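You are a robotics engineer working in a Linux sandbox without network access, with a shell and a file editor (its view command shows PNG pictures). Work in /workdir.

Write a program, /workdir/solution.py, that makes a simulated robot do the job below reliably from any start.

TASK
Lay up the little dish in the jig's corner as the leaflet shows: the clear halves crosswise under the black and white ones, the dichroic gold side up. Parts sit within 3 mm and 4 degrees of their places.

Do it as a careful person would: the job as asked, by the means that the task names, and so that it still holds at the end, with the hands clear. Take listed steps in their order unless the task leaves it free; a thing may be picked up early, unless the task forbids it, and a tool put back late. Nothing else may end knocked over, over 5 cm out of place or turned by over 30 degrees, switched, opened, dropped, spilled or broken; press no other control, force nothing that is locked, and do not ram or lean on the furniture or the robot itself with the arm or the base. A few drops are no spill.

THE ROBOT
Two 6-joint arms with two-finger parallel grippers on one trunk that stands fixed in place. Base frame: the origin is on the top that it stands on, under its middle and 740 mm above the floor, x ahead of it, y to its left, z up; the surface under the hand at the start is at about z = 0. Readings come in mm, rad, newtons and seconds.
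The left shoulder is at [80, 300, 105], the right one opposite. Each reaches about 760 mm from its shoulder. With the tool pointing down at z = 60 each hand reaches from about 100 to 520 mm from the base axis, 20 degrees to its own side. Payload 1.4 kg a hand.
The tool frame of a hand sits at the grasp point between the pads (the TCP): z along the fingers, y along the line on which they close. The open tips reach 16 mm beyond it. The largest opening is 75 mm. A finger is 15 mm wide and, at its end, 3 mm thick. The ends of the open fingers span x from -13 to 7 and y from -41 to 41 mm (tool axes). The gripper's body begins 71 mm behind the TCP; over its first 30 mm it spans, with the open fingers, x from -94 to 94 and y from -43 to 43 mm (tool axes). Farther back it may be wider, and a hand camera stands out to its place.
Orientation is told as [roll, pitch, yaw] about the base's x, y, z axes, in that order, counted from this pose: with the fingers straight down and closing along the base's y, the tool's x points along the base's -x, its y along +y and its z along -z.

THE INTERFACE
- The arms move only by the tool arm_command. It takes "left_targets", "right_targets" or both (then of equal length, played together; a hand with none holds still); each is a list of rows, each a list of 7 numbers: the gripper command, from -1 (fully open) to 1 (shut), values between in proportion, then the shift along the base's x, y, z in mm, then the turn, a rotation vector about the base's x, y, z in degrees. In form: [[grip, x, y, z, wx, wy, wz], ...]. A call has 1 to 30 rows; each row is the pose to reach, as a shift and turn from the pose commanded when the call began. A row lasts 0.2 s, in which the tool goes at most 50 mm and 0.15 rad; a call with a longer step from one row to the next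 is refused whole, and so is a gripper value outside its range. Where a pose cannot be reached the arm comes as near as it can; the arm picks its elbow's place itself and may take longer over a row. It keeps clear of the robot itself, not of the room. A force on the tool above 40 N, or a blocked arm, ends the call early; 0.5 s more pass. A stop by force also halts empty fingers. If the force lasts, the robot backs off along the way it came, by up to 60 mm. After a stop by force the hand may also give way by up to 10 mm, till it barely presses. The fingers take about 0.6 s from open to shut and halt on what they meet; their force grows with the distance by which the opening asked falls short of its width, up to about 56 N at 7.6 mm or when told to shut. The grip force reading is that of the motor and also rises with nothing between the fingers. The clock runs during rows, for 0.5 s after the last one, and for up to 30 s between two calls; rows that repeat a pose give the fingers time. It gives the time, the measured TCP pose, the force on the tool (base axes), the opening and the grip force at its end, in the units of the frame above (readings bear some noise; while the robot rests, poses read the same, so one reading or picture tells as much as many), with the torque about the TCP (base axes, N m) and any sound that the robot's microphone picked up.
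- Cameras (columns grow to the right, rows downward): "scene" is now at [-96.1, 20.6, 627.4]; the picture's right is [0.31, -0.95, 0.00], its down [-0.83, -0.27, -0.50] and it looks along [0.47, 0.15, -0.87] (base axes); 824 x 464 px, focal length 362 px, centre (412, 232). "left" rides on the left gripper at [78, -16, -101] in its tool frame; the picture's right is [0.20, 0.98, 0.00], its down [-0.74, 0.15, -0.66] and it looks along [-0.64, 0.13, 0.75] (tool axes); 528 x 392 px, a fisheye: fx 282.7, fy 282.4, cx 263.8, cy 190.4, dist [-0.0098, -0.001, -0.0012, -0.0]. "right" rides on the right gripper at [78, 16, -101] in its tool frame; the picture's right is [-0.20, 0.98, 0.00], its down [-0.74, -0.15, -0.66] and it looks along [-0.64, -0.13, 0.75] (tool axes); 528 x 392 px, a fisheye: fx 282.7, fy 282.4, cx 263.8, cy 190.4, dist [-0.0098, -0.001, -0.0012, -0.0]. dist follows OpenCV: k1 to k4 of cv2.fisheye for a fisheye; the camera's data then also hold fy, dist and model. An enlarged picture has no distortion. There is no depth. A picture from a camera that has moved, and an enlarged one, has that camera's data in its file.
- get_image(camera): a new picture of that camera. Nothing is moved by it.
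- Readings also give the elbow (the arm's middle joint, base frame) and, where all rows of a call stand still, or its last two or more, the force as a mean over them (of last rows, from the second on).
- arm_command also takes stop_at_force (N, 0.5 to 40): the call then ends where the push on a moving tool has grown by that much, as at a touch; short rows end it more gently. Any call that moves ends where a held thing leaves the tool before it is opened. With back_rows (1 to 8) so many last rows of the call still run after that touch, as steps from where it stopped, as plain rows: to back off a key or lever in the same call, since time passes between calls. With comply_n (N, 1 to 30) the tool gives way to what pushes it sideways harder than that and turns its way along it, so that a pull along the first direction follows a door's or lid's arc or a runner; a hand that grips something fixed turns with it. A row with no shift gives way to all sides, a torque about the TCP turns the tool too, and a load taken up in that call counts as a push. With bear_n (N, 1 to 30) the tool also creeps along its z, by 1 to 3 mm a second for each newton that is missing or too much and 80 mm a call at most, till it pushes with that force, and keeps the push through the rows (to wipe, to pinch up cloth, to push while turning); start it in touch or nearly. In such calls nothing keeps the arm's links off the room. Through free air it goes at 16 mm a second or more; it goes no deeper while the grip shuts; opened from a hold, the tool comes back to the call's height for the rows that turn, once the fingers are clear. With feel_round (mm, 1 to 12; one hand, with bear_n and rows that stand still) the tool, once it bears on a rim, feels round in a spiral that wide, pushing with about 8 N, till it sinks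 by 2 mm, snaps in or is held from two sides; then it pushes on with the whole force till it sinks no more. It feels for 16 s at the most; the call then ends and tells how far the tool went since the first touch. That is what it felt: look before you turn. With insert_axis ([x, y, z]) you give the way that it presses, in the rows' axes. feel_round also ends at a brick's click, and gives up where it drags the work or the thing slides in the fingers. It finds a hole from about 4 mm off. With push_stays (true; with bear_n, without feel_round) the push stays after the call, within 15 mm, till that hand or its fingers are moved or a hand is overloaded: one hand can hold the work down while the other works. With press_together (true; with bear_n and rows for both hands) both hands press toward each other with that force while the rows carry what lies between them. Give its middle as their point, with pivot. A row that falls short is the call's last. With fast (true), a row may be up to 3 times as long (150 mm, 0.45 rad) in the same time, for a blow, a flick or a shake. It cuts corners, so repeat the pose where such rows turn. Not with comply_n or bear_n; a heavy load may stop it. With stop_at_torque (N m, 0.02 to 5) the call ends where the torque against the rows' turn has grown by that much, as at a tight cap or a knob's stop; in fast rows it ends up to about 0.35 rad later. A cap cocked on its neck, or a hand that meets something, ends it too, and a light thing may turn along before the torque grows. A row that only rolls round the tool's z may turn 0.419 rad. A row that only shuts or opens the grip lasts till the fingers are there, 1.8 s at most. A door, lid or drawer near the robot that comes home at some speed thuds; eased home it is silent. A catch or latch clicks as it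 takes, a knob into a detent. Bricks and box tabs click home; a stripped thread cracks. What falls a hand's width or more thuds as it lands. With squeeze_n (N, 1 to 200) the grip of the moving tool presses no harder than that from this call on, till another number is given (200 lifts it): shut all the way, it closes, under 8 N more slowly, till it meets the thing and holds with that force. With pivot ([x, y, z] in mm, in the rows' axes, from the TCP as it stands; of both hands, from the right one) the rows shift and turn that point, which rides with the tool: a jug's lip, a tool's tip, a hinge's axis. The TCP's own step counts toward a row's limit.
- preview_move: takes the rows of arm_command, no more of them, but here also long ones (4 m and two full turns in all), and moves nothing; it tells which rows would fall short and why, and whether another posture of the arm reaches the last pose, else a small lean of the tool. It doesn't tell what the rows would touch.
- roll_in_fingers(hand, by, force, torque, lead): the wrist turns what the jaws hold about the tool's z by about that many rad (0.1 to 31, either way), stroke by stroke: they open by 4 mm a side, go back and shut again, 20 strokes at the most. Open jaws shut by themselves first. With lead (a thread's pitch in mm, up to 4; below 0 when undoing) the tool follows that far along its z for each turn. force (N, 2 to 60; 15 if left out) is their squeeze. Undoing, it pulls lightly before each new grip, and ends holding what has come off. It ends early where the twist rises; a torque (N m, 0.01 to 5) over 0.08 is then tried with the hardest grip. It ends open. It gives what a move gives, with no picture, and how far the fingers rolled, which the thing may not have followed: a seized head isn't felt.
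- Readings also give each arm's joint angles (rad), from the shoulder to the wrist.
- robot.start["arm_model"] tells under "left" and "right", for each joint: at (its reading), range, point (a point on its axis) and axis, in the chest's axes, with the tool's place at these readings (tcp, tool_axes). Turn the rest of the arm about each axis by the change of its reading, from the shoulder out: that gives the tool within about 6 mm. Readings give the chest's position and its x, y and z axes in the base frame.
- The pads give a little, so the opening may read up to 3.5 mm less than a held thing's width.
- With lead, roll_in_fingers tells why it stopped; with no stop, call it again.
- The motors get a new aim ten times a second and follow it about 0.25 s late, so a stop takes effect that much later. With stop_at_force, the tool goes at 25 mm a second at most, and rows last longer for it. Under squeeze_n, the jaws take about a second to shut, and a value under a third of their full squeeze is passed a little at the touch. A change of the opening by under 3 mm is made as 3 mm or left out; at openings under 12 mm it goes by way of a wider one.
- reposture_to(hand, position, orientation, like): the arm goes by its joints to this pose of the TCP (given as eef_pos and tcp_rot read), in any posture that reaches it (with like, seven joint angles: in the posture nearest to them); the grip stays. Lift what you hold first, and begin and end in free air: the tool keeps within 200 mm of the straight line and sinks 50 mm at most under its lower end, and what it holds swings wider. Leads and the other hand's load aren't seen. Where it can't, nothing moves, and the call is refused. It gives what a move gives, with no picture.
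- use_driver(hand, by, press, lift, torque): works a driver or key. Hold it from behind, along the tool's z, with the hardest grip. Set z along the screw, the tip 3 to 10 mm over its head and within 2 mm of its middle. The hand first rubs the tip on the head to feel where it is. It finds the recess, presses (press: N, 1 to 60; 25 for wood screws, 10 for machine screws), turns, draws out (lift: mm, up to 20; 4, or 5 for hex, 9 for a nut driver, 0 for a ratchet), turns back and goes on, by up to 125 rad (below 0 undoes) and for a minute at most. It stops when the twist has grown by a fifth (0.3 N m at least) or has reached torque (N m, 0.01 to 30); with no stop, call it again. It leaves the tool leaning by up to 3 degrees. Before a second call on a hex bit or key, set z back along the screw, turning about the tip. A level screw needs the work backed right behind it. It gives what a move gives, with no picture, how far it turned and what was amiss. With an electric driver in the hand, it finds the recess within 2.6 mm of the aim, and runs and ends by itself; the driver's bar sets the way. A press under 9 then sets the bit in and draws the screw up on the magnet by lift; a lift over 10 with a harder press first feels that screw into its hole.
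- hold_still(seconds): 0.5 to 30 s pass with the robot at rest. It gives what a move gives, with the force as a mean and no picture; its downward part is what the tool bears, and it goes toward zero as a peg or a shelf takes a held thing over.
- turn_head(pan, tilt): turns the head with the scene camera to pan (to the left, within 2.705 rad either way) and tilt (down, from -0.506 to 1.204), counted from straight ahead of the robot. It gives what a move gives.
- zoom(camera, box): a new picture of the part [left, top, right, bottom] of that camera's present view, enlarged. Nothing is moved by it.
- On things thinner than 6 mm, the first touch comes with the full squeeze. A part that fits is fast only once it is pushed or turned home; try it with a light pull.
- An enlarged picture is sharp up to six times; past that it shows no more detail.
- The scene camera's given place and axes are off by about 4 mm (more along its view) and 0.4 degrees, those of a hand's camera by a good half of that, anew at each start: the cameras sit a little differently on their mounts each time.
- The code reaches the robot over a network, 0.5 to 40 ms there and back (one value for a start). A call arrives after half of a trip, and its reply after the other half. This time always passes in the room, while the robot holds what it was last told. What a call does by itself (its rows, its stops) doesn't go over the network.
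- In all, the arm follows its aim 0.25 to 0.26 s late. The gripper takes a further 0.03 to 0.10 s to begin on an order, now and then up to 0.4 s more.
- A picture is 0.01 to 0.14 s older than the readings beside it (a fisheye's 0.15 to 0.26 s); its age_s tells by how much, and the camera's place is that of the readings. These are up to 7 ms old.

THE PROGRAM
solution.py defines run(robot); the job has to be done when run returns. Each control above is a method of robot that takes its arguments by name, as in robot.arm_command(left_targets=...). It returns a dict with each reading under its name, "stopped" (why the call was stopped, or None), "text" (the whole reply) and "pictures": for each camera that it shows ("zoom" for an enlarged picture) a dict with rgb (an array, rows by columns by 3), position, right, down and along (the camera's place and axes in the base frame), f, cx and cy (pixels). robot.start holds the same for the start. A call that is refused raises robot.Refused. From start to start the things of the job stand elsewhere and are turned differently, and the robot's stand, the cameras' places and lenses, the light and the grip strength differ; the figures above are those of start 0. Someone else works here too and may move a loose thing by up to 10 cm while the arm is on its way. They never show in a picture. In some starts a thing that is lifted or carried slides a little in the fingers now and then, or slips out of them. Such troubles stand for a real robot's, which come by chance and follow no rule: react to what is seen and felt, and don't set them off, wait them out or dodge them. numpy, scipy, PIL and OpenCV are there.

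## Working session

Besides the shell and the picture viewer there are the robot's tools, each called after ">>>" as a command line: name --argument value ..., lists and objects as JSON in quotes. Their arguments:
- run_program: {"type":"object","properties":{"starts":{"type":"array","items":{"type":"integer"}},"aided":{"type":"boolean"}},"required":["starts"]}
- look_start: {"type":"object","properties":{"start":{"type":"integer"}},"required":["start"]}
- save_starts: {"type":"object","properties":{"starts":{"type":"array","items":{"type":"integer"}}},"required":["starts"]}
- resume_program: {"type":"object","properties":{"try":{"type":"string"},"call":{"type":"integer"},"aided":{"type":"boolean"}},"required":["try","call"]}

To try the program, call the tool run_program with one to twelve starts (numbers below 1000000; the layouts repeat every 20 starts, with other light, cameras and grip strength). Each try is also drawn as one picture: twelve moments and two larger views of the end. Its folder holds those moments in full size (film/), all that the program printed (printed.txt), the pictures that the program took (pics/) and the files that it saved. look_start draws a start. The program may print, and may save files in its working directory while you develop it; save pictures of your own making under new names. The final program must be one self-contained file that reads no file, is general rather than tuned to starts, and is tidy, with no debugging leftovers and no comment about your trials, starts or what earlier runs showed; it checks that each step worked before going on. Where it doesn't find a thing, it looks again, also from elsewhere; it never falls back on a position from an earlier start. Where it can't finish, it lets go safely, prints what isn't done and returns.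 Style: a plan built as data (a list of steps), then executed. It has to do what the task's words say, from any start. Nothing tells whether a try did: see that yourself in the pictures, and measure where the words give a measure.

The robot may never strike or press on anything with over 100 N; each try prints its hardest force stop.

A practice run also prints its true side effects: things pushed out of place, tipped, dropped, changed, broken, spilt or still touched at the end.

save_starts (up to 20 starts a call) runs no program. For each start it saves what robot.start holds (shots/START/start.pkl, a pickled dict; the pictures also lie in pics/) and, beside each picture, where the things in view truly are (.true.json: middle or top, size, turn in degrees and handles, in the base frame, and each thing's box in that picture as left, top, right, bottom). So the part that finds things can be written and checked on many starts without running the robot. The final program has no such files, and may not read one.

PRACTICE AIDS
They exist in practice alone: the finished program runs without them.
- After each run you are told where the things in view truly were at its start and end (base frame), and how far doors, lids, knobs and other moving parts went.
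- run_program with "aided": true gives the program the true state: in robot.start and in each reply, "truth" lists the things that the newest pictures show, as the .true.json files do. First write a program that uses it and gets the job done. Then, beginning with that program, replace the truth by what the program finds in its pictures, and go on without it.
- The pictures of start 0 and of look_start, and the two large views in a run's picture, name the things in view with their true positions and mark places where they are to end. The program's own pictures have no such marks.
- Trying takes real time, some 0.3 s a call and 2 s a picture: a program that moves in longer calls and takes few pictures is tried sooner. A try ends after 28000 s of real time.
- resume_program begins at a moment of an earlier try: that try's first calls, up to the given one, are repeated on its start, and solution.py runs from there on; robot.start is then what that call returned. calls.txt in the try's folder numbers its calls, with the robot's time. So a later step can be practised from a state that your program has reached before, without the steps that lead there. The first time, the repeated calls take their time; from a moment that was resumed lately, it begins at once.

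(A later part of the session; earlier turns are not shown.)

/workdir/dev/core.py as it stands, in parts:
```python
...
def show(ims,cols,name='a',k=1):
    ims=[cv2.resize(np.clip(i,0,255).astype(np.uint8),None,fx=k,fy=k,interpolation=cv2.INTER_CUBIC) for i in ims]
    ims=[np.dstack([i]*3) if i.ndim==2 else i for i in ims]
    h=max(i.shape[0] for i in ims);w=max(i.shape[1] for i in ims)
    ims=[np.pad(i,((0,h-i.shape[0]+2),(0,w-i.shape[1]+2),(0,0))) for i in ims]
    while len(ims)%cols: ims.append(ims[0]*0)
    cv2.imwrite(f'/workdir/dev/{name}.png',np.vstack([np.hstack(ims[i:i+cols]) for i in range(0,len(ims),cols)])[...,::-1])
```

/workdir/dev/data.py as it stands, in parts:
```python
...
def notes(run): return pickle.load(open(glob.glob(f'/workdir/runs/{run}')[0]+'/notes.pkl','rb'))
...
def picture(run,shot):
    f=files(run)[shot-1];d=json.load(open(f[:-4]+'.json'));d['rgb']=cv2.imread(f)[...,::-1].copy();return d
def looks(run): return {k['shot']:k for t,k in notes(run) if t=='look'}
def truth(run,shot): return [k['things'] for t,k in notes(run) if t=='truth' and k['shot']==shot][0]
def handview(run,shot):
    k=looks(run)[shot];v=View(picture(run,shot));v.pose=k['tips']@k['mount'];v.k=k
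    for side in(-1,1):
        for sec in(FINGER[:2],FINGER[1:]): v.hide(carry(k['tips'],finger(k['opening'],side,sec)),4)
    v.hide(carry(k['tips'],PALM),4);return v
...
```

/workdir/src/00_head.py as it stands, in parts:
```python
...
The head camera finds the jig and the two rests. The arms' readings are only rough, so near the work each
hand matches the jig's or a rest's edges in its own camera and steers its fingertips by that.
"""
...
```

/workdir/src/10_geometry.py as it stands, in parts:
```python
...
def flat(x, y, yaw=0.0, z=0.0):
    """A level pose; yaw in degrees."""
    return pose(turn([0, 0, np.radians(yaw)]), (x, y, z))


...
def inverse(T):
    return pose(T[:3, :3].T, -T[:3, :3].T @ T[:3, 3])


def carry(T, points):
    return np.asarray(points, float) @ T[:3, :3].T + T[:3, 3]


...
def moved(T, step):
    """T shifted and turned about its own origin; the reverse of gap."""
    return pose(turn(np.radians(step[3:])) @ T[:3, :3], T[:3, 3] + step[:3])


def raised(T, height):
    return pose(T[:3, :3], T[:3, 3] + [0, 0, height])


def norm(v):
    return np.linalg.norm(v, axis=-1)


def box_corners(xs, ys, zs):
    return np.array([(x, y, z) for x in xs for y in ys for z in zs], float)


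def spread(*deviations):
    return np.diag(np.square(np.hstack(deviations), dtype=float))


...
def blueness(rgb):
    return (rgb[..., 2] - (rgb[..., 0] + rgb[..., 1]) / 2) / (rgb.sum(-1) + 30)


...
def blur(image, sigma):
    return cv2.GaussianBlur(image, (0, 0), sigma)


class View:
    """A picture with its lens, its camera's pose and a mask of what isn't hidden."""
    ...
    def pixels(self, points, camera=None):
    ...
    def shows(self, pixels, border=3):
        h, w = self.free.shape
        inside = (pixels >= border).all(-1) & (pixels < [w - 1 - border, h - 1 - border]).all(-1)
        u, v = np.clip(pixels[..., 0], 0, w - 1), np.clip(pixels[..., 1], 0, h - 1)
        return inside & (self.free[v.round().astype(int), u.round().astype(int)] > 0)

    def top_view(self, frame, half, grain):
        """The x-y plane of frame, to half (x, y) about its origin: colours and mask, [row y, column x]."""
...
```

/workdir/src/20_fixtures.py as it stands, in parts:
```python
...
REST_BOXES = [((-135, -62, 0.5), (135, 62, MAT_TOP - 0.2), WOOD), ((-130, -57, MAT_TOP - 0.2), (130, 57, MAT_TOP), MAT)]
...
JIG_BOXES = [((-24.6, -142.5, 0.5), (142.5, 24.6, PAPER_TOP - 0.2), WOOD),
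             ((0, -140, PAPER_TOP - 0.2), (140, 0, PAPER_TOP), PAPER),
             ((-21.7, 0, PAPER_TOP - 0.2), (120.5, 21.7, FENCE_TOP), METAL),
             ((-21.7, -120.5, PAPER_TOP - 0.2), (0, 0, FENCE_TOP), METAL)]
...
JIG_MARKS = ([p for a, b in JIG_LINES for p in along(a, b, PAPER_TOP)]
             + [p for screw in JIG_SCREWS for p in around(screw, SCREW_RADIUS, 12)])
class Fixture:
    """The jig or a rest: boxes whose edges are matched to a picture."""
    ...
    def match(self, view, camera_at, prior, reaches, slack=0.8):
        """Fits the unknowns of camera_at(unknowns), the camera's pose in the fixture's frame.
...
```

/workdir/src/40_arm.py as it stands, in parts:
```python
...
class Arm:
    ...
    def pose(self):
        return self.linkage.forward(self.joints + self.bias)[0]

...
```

```bash
cd /workdir && cat dev/hook.py dev/core.py dev/data.py dev/tl.py dev/x3.py
```

```text
import pickle, time, traceback
NOTES=[];LINES=[];PICS=[0];QUIET={'move','look','steer','truth'};SHOTS=[0]
np.set_printoptions(suppress=True,precision=1,linewidth=200)
def note(tag,**k):
    if 'reply' in k: k['reply']={a:b for a,b in k['reply'].items() if a not in('pictures','text','arm_model')}
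    k['call']=PICS[0];k['shot']=SHOTS[0];NOTES.append((tag,k))
    if tag not in QUIET or k.get('stopped'):
        LINES.append(' '.join(map(str,(PICS[0],tag,*[f"{a}={b:.2f}" if isinstance(b,float) else f"{a}={b}" for a,b in k.items() if a not in('shot','call','reply','cover') and not(isinstance(b,np.ndarray) and b.ndim>1)]))))
class Counting:
    def __init__(s,r): s.r=r;s.start=r.start;s.Refused=r.Refused;s.truth=[]
    def __getattr__(s,n):
        f=getattr(s.r,n)
        def g(**k):
            out=f(**k);PICS[0]+=1;SHOTS[0]+=n in('get_image','zoom')
            if out.get('truth'): s.truth=out['truth'];NOTES.append(('truth',dict(call=PICS[0],shot=SHOTS[0],things=out['truth'])))
            return out
        return g
_run=run
def run(robot):
    try: _run(Counting(robot))
    except Exception: print(traceback.format_exc()[-500:])
    pickle.dump(NOTES,open('notes.pkl','wb'))
    open('notes.txt','w').write('\n'.join(LINES)+'\n')
import glob,pickle,json,sys,time
def note(*a,**k): pass
for f in sorted(glob.glob('/workdir/src/[0-7]*.py')): exec(compile(open(f).read(),f,'exec'))
np.set_printoptions(suppress=True,precision=2,linewidth=170)
def show(ims,cols,name='a',k=1):
    ims=[cv2.resize(np.clip(i,0,255).astype(np.uint8),None,fx=k,fy=k,interpolation=cv2.INTER_CUBIC) for i in ims]
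    ims=[np.dstack([i]*3) if i.ndim==2 else i for i in ims]
    h=max(i.shape[0] for i in ims);w=max(i.shape[1] for i in ims)
    ims=[np.pad(i,((0,h-i.shape[0]+2),(0,w-i.shape[1]+2),(0,0))) for i in ims]
    while len(ims)%cols: ims.append(ims[0]*0)
    cv2.imwrite(f'/workdir/dev/{name}.png',np.vstack([np.hstack(ims[i:i+cols]) for i in range(0,len(ims),cols)])[...,::-1])
exec(open('/workdir/dev/core.py').read())
import os,functools
@functools.lru_cache(None)
def notes(run): return pickle.load(open(glob.glob(f'/workdir/runs/{run}')[0]+'/notes.pkl','rb'))
@functools.lru_cache(None)
def files(run): return sorted([f for f in glob.glob(f'/workdir/runs/{run}/pics/*.png') if not os.path.basename(f).startswith('000')],key=lambda f:int(os.path.basename(f).split('_')[0]))
def picture(run,shot):
    f=files(run)[shot-1];d=json.load(open(f[:-4]+'.json'));d['rgb']=cv2.imread(f)[...,::-1].copy();return d
def looks(run): return {k['shot']:k for t,k in notes(run) if t=='look'}
def truth(run,shot): return [k['things'] for t,k in notes(run) if t=='truth' and k['shot']==shot][0]
def handview(run,shot):
    k=looks(run)[shot];v=View(picture(run,shot));v.pose=k['tips']@k['mount'];v.k=k
    for side in(-1,1):
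        for sec in(FINGER[:2],FINGER[1:]): v.hide(carry(k['tips'],finger(k['opening'],side,sec)),4)
    v.hide(carry(k['tips'],PALM),4);return v
def label(im,t):
    im=np.clip(im*(170/np.percentile(im,85)),0,255).astype(np.uint8).copy();cv2.putText(im,str(t),(5,20),0,.6,(255,255,0),2);return im
"""truth timeline: prints a thing whenever it changes while not being carried"""
import pickle,sys,numpy as np
N=pickle.load(open(f'/workdir/runs/{sys.argv[1]}/notes.pkl','rb'));a,b=int(sys.argv[2]),int(sys.argv[3]);key=sys.argv[4]
last=None;tips=None
for i,(t,k) in enumerate(N):
    if not a<=k['call']<=b: continue
    if t=='truth':
        cur=[(*[int(v) for v in x['centre']],int(x['yaw']),x['tilt']) for x in k['things'] if key in x['name']]
        lk=[kk for tt,kk in N[i:i+4] if tt=='look' and kk['call']==k['call']]
        if cur!=last: print(k['call'],k['shot'],cur,'tips',lk[-1]['tips'][:3,3].round(1) if lk else '',lk[-1]['opening'] if lk else '')
        last=cur
    elif t in('grip','down','pushed','job'): print(k['call'],t)
def run(robot):
    arms={s:Arm(robot,s) for s in('left','right')}
    for a in arms.values(): a.park();a.picture()
    F=find_fixtures(robot);jig=F[0];J=jig.pose
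    rests=sorted(F[1:],key=lambda f:-f.centre[1])
    for f in rests:
        if wrap(yaw_of(f.pose))>0: f.pose=f.pose@flat(0,0,180)
    def steer(a,fx,goal,tol,tag,cover=lambda:(),n=4):
        for k in range(n):
            a.go(goal,1.5,2);r=gap(goal,a.pose);a.look(fx,cover());m=gap(goal,a.pose)
            note('steer',what=tag,k=k,read=r[:3],miss=m)
            if norm(m[:2])<tol and abs(m[2])<tol*1.2 and norm(m[3:])<1: break
    DOWN=pose(TOOL_DOWN)
    placed=[];rng=np.random.default_rng(int(abs(J[1,3])*10));drops=J[1,3]>80;v=View(robot.get_image(camera='scene')['pictures']['scene'])
    for f in F: zoom_on(robot,v,carry(f.pose,box_corners(*zip(f.low[0]-25,f.high[0]+25))));note('first',fixture=f.pose,name=f.name)
    jobs=[('clear',0,(0,0,90),(100,50,3),(50,-25,0,12),(4,-9)),('clear',0,(-90,0,90),(100,50,3),(50,-75,0,12),(4,-9)),
          ('black',0,(90,0,90),(100,50,3),(25,-50,90,15),(9,-4)),('white',1,(-100,0,90),(100,50,3),(75,-50,90,15),(9,-4)),
          ('broad',1,(-18,30,0),(42,12,3),(25,-14,0,18),None),('slim',1,(-18,-30,0),(42,6,3),(25,-88,0,18),None),
          ('oblong',1,(52,30,0),(27,21,3),(25,-41,0,18),None),('square',1,(52,-30,0),(14,14,3),(25,-68,0,18),None),
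          ('pebble',1,(108,30,0),(16,16,9),(75,-25,0,18),None),('pebble',1,(108,-30,0),(16,16,9),(75,-75,0,18),None)]
    for name,ri,at,size,to,off in jobs:
        R=rests[ri];P=R.pose@flat(*at,19);D=flat(*(off or (0,0)))@flat(*to);D=J@D
        box=box_corners((-size[0]/2,size[0]/2),(-size[1]/2,size[1]/2),(0,size[2]))
        opts=[]
        for a in arms.values():
            for y1 in(0,180):
                for y2 in (0,180):
                  for lean in (0,8,16):
                    Ln=pose(turn([0,np.radians(-lean),0]),(0,0,5*np.sin(np.radians(lean))))
                    g1,g2=P@flat(0,0,y1)@Ln@DOWN,D@flat(0,0,y2)@Ln@DOWN
                    rm=min(a.linkage.room(raised(g,h)) for g in(g1,g2) for h in(0,35))
                    opts.append((min(rm,.05)-lean*.001,a,g1,g2))
        room,a,g1,g2=max(opts,key=lambda o:o[0]);note('job',name=name,side=a.side,room=room)
        if room<-.01: continue
        if drops and rng.random()<.25 and name not in('clear','white','black'): continue
        for b in arms.values():
            if b is not a: b.park()
        a.rise(52);a.set_grip(75)
        a.travel(raised(g1,70));a.look(R)
        a.set_grip(min(75,size[1]+20))
        steer(a,R,raised(g1,20),2,'hover');steer(a,R,raised(g1,-1),.8,'pick')
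        a.set_grip(0,squeeze_n=15);a.set_grip(0);note('grip',opening=a.opening,force=a.reply[a.side+'_finger_force']);a.look(R)
        held=inverse(g1)@P;cover=lambda:placed+[carry(a.pose@held,box*1.1)]
        a.rise(52);a.look(R,cover())
        if drops:
            t=rng.uniform(.15,.95);T=a._line(raised(g2,34),5);T=T[int(t*len(T))];a.go(T);a.set_grip(75);c=a.pose[:3,3]*[1,1,0]
            a.go(raised(T,45),2);near=min(F,key=lambda f:f.distance(c))
            try: a.look(near)
            except Trouble: pass
            note('dropped',name=name,at=c);robot.zoom(camera=a.side,box=[150,20,378,248])
            a.park();zoom_on(robot,v,c+box_corners((-110,110),(-110,110),(12,)));note('dropzoom',name=name,near=near.pose,kind=near.name)
            continue
        a.travel(raised(g2,40));a.travel(raised(g2,40));a.look(jig,cover())
        steer(a,jig,raised(g2,10),1.5,'over',cover);steer(a,jig,raised(g2,3),.8,'low',cover)
        if a.opening<3 and note('LOST') is None: a.rise(60);a.set_grip(75);a.look(jig);continue
        if 0: note('LOST');a.rise(60);a.set_grip(75);a.look(jig);continue
        a.go(raised(g2,-.5),tries=1);a.look(jig,cover());note('down',miss=gap(g2,a.pose),opening=a.opening)
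        a.set_grip(size[1]+6);note('open',opening=a.opening);a.look(jig,cover())
        placed.append(carry(D,box))
        a.go(raised(g2,22),tries=1,stride=8);a.look(jig,placed)
        if off:
            fin=J@flat(*to);d=fin[:3,3]-D[:3,3];d/=norm(d)
            a.set_grip(28);top=raised(g2,3)
            steer(a,jig,raised(top,3),1.2,'top',lambda:placed)
            deep=rng.choice([2.5,4,6]);over=rng.choice([3,6])
            a.go(raised(top,-deep),tries=1,stride=3);a.look(jig,placed);note('pressed',deep=deep,miss=gap(top,a.pose),F=np.array(a.reply[a.side+'_contact_force']))
            e=pose(a.pose[:3,:3],a.pose[:3,3]+fin[:3,3]-D[:3,3]+d*over)
            a.go(e,tries=1,stride=2);a.look(jig,placed);note('dragged',over=over,miss=gap(e,a.pose),F=np.array(a.reply[a.side+'_contact_force']))
            a.go(raised(a.pose,12),tries=1,stride=3);a.rise(45);a.look(jig,placed)
            note('result',t=[(x['centre'],x['yaw']) for x in robot.truth if name in x['name']],want=fin[:3,3])
            placed[-1]=carry(fin,box)
        a.park();zoom_on(robot,v,carry(J,box_corners((-25,140),(-140,25),(12,))));note('inspect',name=name)
    for a in arms.values(): a.park()
    v=View(robot.get_image(camera='scene')['pictures']['scene']);zoom_on(robot,v,carry(J,box_corners((-25,140),(-140,25),(12,))))
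```

View /workdir/start0/pics/000_scene.png

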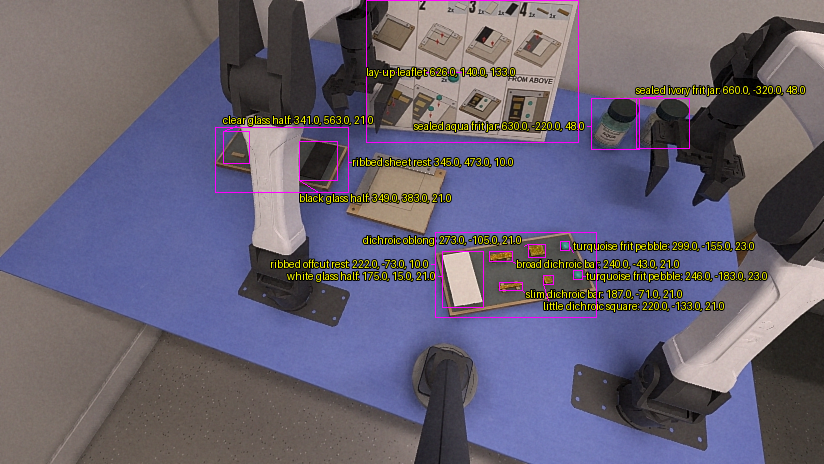

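```bash
cd /workdir && cat > dev/t14.py <<'EOF'
exec(open('/workdir/dev/data.py').read())
run='011_start22'
for t,k in notes(run):
    if t in('first','inspect','job','fixture'): print(t,k['shot'],k.get('name'))
print(truth(run,[k['shot'] for t,k in notes(run) if t=='first'][0])[:4])
L=pickle.load(open('dev/layouts.pkl','rb'));print(type(L)); 
EOF
python3 dev/t14.py; cat dev/t13.py; cat runs/011_start22/notes.txt | head -20
```

```text
fixture 4 jig
fixture 5 rest
fixture 6 rest
first 8 jig
first 9 rest
first 10 rest
job 10 clear
inspect 31 clear
job 31 clear
inspect 50 clear
job 50 black
inspect 72 black
job 72 white
inspect 88 white
job 88 broad
inspect 105 broad
job 105 slim
inspect 118 slim
job 118 oblong
inspect 130 oblong
job 130 square
inspect 146 square
job 146 pebble
inspect 161 pebble
job 161 pebble
inspect 178 pebble
[{'name': 'clear glass half', 'centre': [275.0, 374.0, 21.0], 'size': [50.0, 100.0, 3.0], 'yaw': -62.0, 'tilt': 0, 'foot_top_z': [19.0, 22.0]}, {'name': 'clear glass half', 'centre': [318.0, 295.0, 21.0], 'size': [50.0, 100.0, 3.0], 'yaw': -62.0, 'tilt': 0, 'foot_top_z': [19.0, 22.0]}, {'name': 'black glass half', 'centre': [360.0, 215.0, 21.0], 'size': [50.0, 100.0, 3.0], 'yaw': -62.0, 'tilt': 0, 'foot_top_z': [19.0, 22.0]}, {'name': 'white glass half', 'centre': [225.0, -157.0, 21.0], 'size': [50.0, 100.0, 3.0], 'yaw': -84.0, 'tilt': 0, 'foot_top_z': [19.0, 22.0]}]
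<class 'dict'>
exec(open('/workdir/dev/data.py').read())
def enh(v,J,z=15):
    rgb,seen=v.top_view(J@flat(60,-60,0,z),(88,88),.4);g=np.log(rgb.mean(2)+5)
    d=blur(g,.8)-blur(g,8);return (np.clip(128+d*1500,0,255)*seen)[::-1]
ims=[];ims2=[]
for s,hs in ((1,27),(5,39),(7,27),(12,25)):
    run=f'010_start{s}';z=[i+1 for i,f in enumerate(files(run)) if 'zoom' in f and i>12]
    h=handview(run,hs);J=h.k['fixture'];jig=Fixture('jig',JIG_BOXES,J,JIG_MARKS)
    v=View(picture(run,z[0]));x,c,n,sh=jig.match(v,lambda y:inverse(J)@moved(v.pose,y),spread([4]*3,[.4]*3),(8,4,3,3),1.6);v.pose=moved(v.pose,x);print(x,n,sh)
    ims.append(enh(v,J));ims2.append(enh(h,J))
show(ims+ims2,4)
2 mount side=left shift=[-5.  -1.1  4.9] share=0.90
4 mount side=right shift=[ 1.5 -3.2 -0.8] share=0.91
6 fixture name=jig at=[325.9  -8. ] yaw=-89.64 x=[-0.4  1.5  0.4] count=274 share=0.50
7 fixture name=rest at=[ 231.  -255.4] yaw=96.26 x=[-1.5 -0.8  0.3] count=338 share=0.66
8 fixture name=rest at=[311.8 291.5] yaw=118.21 x=[-1.3 -1.3 -1.8] count=190 share=0.43
10 first name=jig
11 first name=rest
12 first name=rest
12 job name=clear side=left room=0.05
29 grip opening=49.50 force=12.50
48 down miss=[ 0.3 -0.  -0.7 -0.1 -0.1  0.2] opening=49.50
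49 open opening=56.50
59 pressed deep=6.00 miss=[-1.3  0.3  0.8 -0.   0.  -0.2] F=[ 3.9 -4.1  4.5]
61 dragged over=3 miss=[ 6.2  2.8 -0.2  0.2 -0.2  0.4] F=[-3.2  2.1  1.1]
64 result t=[([275.0, 374.0, 21.0], -62.0), ([359.0, -3.0, 14.0], 180.0)] want=[359.8   1.1  12. ]
67 inspect name=clear
67 job name=clear side=left room=0.05
83 grip opening=49.30 force=10.70
96 down miss=[ 0.2 -0.4 -0.7 -0.  -0.1  0.1] opening=49.30
97 open opening=56.30
```

```bash
cd /workdir && cat > dev/t14.py <<'EOF'
exec(open('/workdir/dev/data.py').read())
ims=[]
for run in('011_start22','011_start33','011_start29'):
    fs=[k for t,k in notes(run) if t=='first' and k['name']=='rest']
    for k in fs:
        if k['fixture'][1,3]<0 : continue
        v=View(picture(run,k['shot']));R=k['fixture']
        rgb,seen=v.top_view(raised(R,21),(150,75),.5);ims.append((rgb*(190/np.percentile(rgb,90)))[::-1])
    sh=[s for s,k in looks(run).items() if k['name']=='rest'][0]
    h=handview(run,sh);rgb,seen=h.top_view(raised(h.k['fixture'],21),(150,75),.5);ims.append((rgb*(190/np.percentile(rgb,90)))[::-1])
show(ims,2)
EOF
python3 dev/t14.py
```

```text
(no output)
```

View /workdir/dev/a.png

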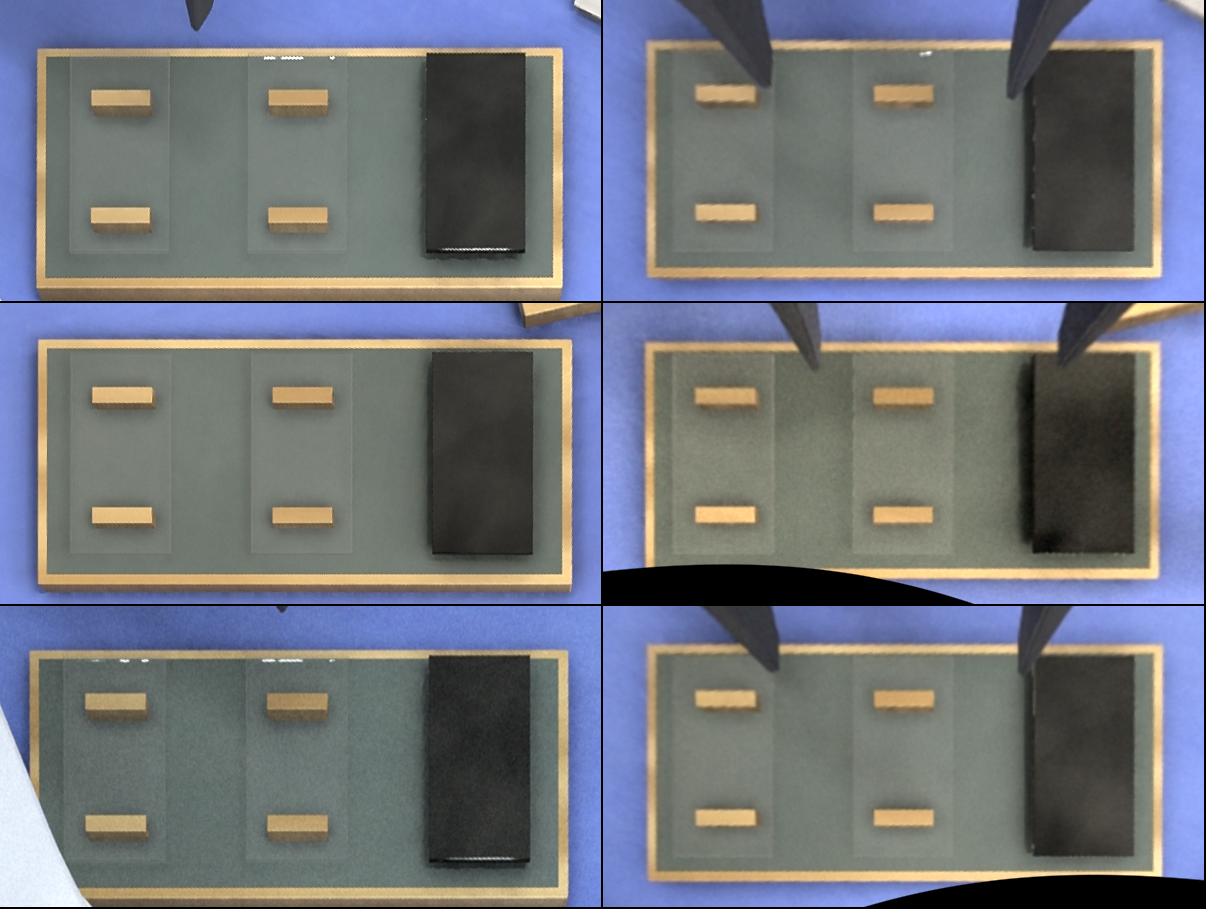

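```bash
cd /workdir && cat > dev/t14.py <<'EOF'
exec(open('/workdir/dev/data.py').read())
def reg(run,shot,J,kind='jig'):
    fx=Fixture(kind,JIG_BOXES,J,JIG_MARKS) if kind=='jig' else Fixture(kind,REST_BOXES,J)
    v=View(picture(run,shot));x,c,n,sh=fx.match(v,lambda y:inverse(J)@moved(v.pose,y),spread([4]*3,[.4]*3),(8,4,3,3),1.6);v.pose=moved(v.pose,x);return v
ims=[]
for run in('011_start22','011_start35'):
    J=[k for t,k in notes(run) if t=='first'][0]['fixture']
    shots=[[k for t,k in notes(run) if t=='first'][0]['shot']]+[k['shot'] for t,k in notes(run) if t=='inspect']
    for s in shots[:3]+shots[-1:]:
        v=reg(run,s,J);rgb,seen=v.top_view(J@flat(60,-60,0,15),(88,88),.5);m=np.median(rgb[100:250,100:250],axis=(0,1))
        ims.append(((rgb/m-1)*(500 if s!=shots[-1] else 120)+150)[::-1])
show(ims,4)
EOF
python3 dev/t14.py
```

```text
(no output)
```

View /workdir/dev/a.png

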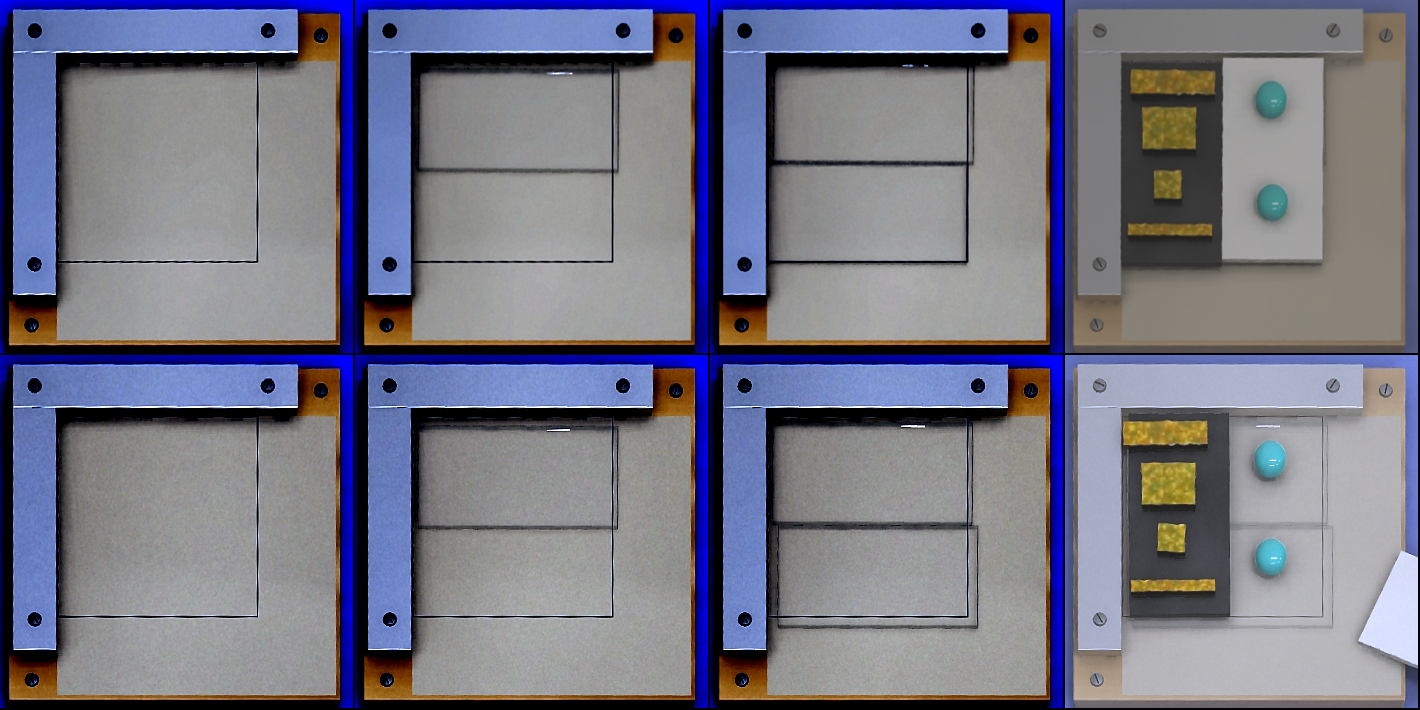

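```bash
cd /workdir && cat >> dev/data.py <<'EOF'
def tpose(x): 
    T=flat(*x['centre'][:2],x['yaw']+(90 if x['size'][1]>x['size'][0] else 0),x['foot_top_z'][0]);return T
def true_frame(run,F,kind):
    """maps the true base frame to mine, by way of a fixture"""
    if kind=='jig':
        J=F;x0=min((390,340),key=lambda v:abs(v-J[0,3]));y0=round(J[1,3]/50)*50
        return J@inverse(flat(x0,y0,-90))
    rs=[x for t,k in notes(run) if t=='truth' for x in k['things'] if 'rest' in x['name'] and norm(np.array(x['centre'][:2])-F[:2,3])<30]
    x=rs[0];return pose(position=(*(F[:2,3]-x['centre'][:2]),0))
def reg(run,shot,J,kind='jig'):
    fx=Fixture(kind,JIG_BOXES,J,JIG_MARKS) if kind=='jig' else Fixture(kind,REST_BOXES,J)
    v=View(picture(run,shot));x,c,n,sh=fx.match(v,lambda y:inverse(J)@moved(v.pose,y),spread([4]*3,[.4]*3),(8,4,3,3),1.6);v.pose=moved(v.pose,x);return v
EOF
cat > dev/t15.py <<'EOF'
exec(open('/workdir/dev/data.py').read())
from collections import defaultdict
S=defaultdict(list);ims=[]
for run in [os.path.basename(d) for d in sorted(glob.glob('runs/01[01]_*'))]:
    L=looks(run);items=[(s,handview(run,s),k['fixture'],k['name'],'hand') for s,k in list(L.items())[::5] if k['tips'][2,3]>35 and k['opening']>55]
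    items+=[(k['shot'],View(picture(run,k['shot'])),k['fixture'],k['name'],'scene') for t,k in notes(run) if t=='first']
    for s,v,F,kind,cam in items:
        tab=np.median(v.rgb[blueness(blur(v.rgb,2))>.08],0);G=true_frame(run,F,kind);n=np.log((blur(v.rgb,1)+4)/(tab+4))
        def add(name,pts):
            px=v.pixels(pts);ok=v.shows(px)
            if ok.all():
                c=n[px[:,1].round().astype(int),px[:,0].round().astype(int)];S[name,cam]+=list(np.c_[c.mean(1),c[:,0]-c[:,2],c[:,1]-c[:,0]])
        S['table rgb',cam].append(tab)
        for x in truth(run,s):
            nm=[w for w in('black','white','dichroic','pebble') if w in x['name']]
            if nm and x['tilt']==0 and abs(x['foot_top_z'][0]-19)<.6 and norm(np.array(x['centre'][:2])-F[:2,3])<140:
                l,w=sorted(x['size'][:2])[::-1];add(nm[0],carry(G@tpose(x),box_corners((-l*.25,0,l*.25),(0,),(x['size'][2]*(.7 if nm[0]=='pebble' else 1),))))
        if kind=='jig': add('paper',carry(F,[(120,-60,12),(60,-120,12)]));add('metal',carry(F,[(50,10,17.4),(-10,-50,17.4)]));add('wood',carry(F,[(125,18,12)]))
        else: add('mat',carry(F,[(-50,0,12),(45,0,12)]))
for k in sorted(S): print(k,len(S[k]),*[np.percentile(np.array(S[k])[:,i],[2,50,98]) for i in range(3)])
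run='011_start22';s=[s for s,k in looks(run).items() if k['name']=='rest'][-1]
for s in [s for s,k in looks(run).items() if k['name']=='rest' and k['tips'][2,3]>70][-2:]:
    h=handview(run,s);rgb,_=h.top_view(raised(h.k['fixture'],19),(140,70),.4);ims.append((rgb*(190/np.percentile(rgb,90)))[::-1])
show(ims,2)
EOF
python3 dev/t15.py
```

```text
('black', 'hand') 63 [-1.74 -0.94 -0.7 ] [0.55 0.63 0.67] [-0.19 -0.15 -0.12]
('black', 'scene') 18 [-1.71 -1.11 -0.99] [0.58 0.64 0.66] [-0.18 -0.16 -0.12]
('dichroic', 'hand') 120 [-1.03 -0.5  -0.15] [1.42 2.34 3.15] [-0.47 -0.31 -0.26]
('dichroic', 'scene') 72 [-1.21 -0.69 -0.3 ] [0.49 2.77 3.68] [-0.49 -0.37 -0.15]
('mat', 'hand') 64 [-0.52 -0.24 -0.15] [0.51 0.54 0.56] [-0.09 -0.07 -0.05]
('mat', 'scene') 24 [-0.49 -0.3  -0.25] [0.5  0.54 0.57] [-0.08 -0.07 -0.05]
('metal', 'hand') 10 [0.09 0.13 0.5 ] [0.56 0.62 0.65] [-0.16 -0.15 -0.13]
('metal', 'scene') 12 [0.15 0.22 0.3 ] [0.59 0.63 0.65] [-0.16 -0.15 -0.14]
('paper', 'hand') 10 [0.11 0.25 0.51] [0.65 0.77 0.81] [-0.2  -0.19 -0.16]
('paper', 'scene') 12 [0.06 0.24 0.28] [0.76 0.79 0.82] [-0.21 -0.2  -0.18]
('pebble', 'hand') 72 [-0.55 -0.01  0.27] [-0.46 -0.2   0.03] [0.44 0.68 0.95]
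('pebble', 'scene') 36 [-1.23 -0.27  0.08] [-0.51 -0.34  0.51] [-0.15  0.82  0.99]
('table rgb', 'hand') 45 [ 59.76  80.   116.12] [ 69.76  91.   131.12] [108.16 138.   192.36]
('table rgb', 'scene') 18 [70.34 80.   89.  ] [ 82.36  93.   100.64] [127.7  143.   151.98]
('white', 'hand') 18 [0.14 0.35 0.49] [0.62 0.64 0.67] [-0.17 -0.15 -0.14]
('white', 'scene') 18 [0.39 0.49 0.54] [0.62 0.63 0.64] [-0.16 -0.15 -0.15]
('wood', 'hand') 4 [-0.09  0.11  0.13] [0.75 0.91 1.1 ] [-0.33 -0.26 -0.21]
('wood', 'scene') 6 [-0.32 -0.1  -0.05] [1.1  1.11 1.12] [-0.34 -0.33 -0.32]
```

View /workdir/dev/a.png

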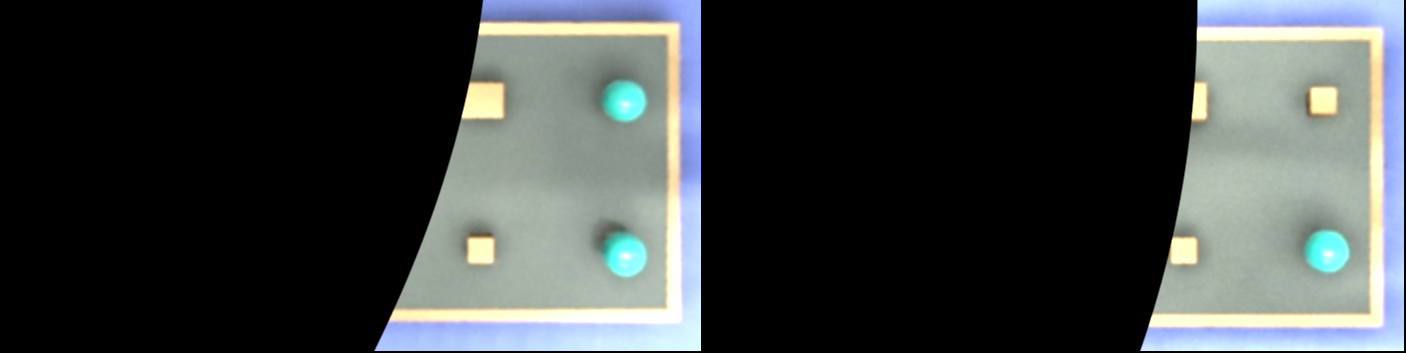

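```bash
cd /workdir && cat > dev/t16.py <<'EOF'
exec(open('/workdir/dev/data.py').read())
ims=[]
def plot(v,T,tag):
    rgb,seen=v.top_view(raised(T,1.5),(62,37),.25);a=np.log(rgb+6);im=np.full((170,330,3),255,np.uint8);H,W=seen.shape
    cs=[a[H//2-60:H//2+60,:96].mean(0),a[H//2-60:H//2+60,::-1][:,:96].mean(0),a[:96,W//2-160:W//2+160].mean(1),a[::-1][:96,W//2-160:W//2+160].mean(1)]
    for i,c in enumerate(cs):
        c=c[16:80];c=c-c[:20].mean(0)
        for ch,col in((0,(220,0,0)),(2,(0,0,220))):
            cv2.polylines(im,[np.c_[i*82+np.arange(64)*1.2,np.clip(95-c[:,ch]*500,0,170)].astype(np.int32)],False,col,1)
        cv2.line(im,(i*82+38,70),(i*82+38,120),(150,150,150),1)
    cv2.line(im,(0,45),(6,45),(0,0,0),1);cv2.putText(im,tag,(10,14),0,.45,(0,0,0),1);ims.append(im)
for run in('011_start22','011_start29','011_start33','011_start34'):
    for t,k in notes(run):
        if t=='first' and k['name']=='rest' and k['fixture'][1,3]>0:
            R=k['fixture'];plot(View(picture(run,k['shot'])),R@flat(0,0,90,19),run[4:]+' scene mat')
    s=[s for s,k in looks(run).items() if k['name']=='rest'][0];h=handview(run,s);plot(h,h.k['fixture']@flat(0,0,90,19),run[4:]+' hand mat')
for run in('011_start26','011_start29','011_start34'):
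    for t,k in notes(run):
        if t=='dropzoom' and k['name']=='clear':
            v=View(picture(run,k['shot']));G=true_frame(run,k['near'],k['kind'])
            for x in truth(run,k['shot']):
                if 'clear' in x['name']: print(run,k['shot'],k['kind'],x['centre'],x['yaw'],x['tilt'],x['foot_top_z'])
for run,s in(('010_start1',27),('010_start7',27),('010_start12',25),('010_start5',39)):
    h=handview(run,s);J=h.k['fixture'];plot(h,J@flat(50,-25,0,12),run[4:]+' hand paper')
show(ims,4)
EOF
python3 dev/t16.py
```

```text
011_start26 19 jig [237.0, 393.0, 21.0] -86.0 0 [19.0, 22.0]
011_start26 19 jig [284.0, 79.0, 17.0] -167.0 4 [12.0, 23.0]
011_start26 29 jig [237.0, 77.0, 19.0] -167.0 7 [12.0, 26.0]
011_start26 29 jig [284.0, 79.0, 17.0] -167.0 4 [12.0, 23.0]
011_start29 18 rest [248.0, 399.0, 21.0] -60.0 0 [19.0, 22.0]
011_start29 18 rest [320.0, 212.0, 24.0] -110.0 0 [22.0, 25.0]
011_start29 26 rest [265.0, 283.0, 19.0] -99.0 13 [5.0, 33.0]
011_start29 26 rest [320.0, 212.0, 24.0] -110.0 0 [22.0, 25.0]
011_start34 18 jig [312.0, 382.0, 21.0] -117.0 0 [19.0, 22.0]
011_start34 18 jig [302.0, 60.0, 17.0] -176.0 3 [12.0, 21.0]
011_start34 26 rest [271.0, 139.0, 23.0] -161.0 1 [21.0, 25.0]
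011_start34 26 rest [302.0, 60.0, 17.0] -175.0 3 [12.0, 21.0]
```

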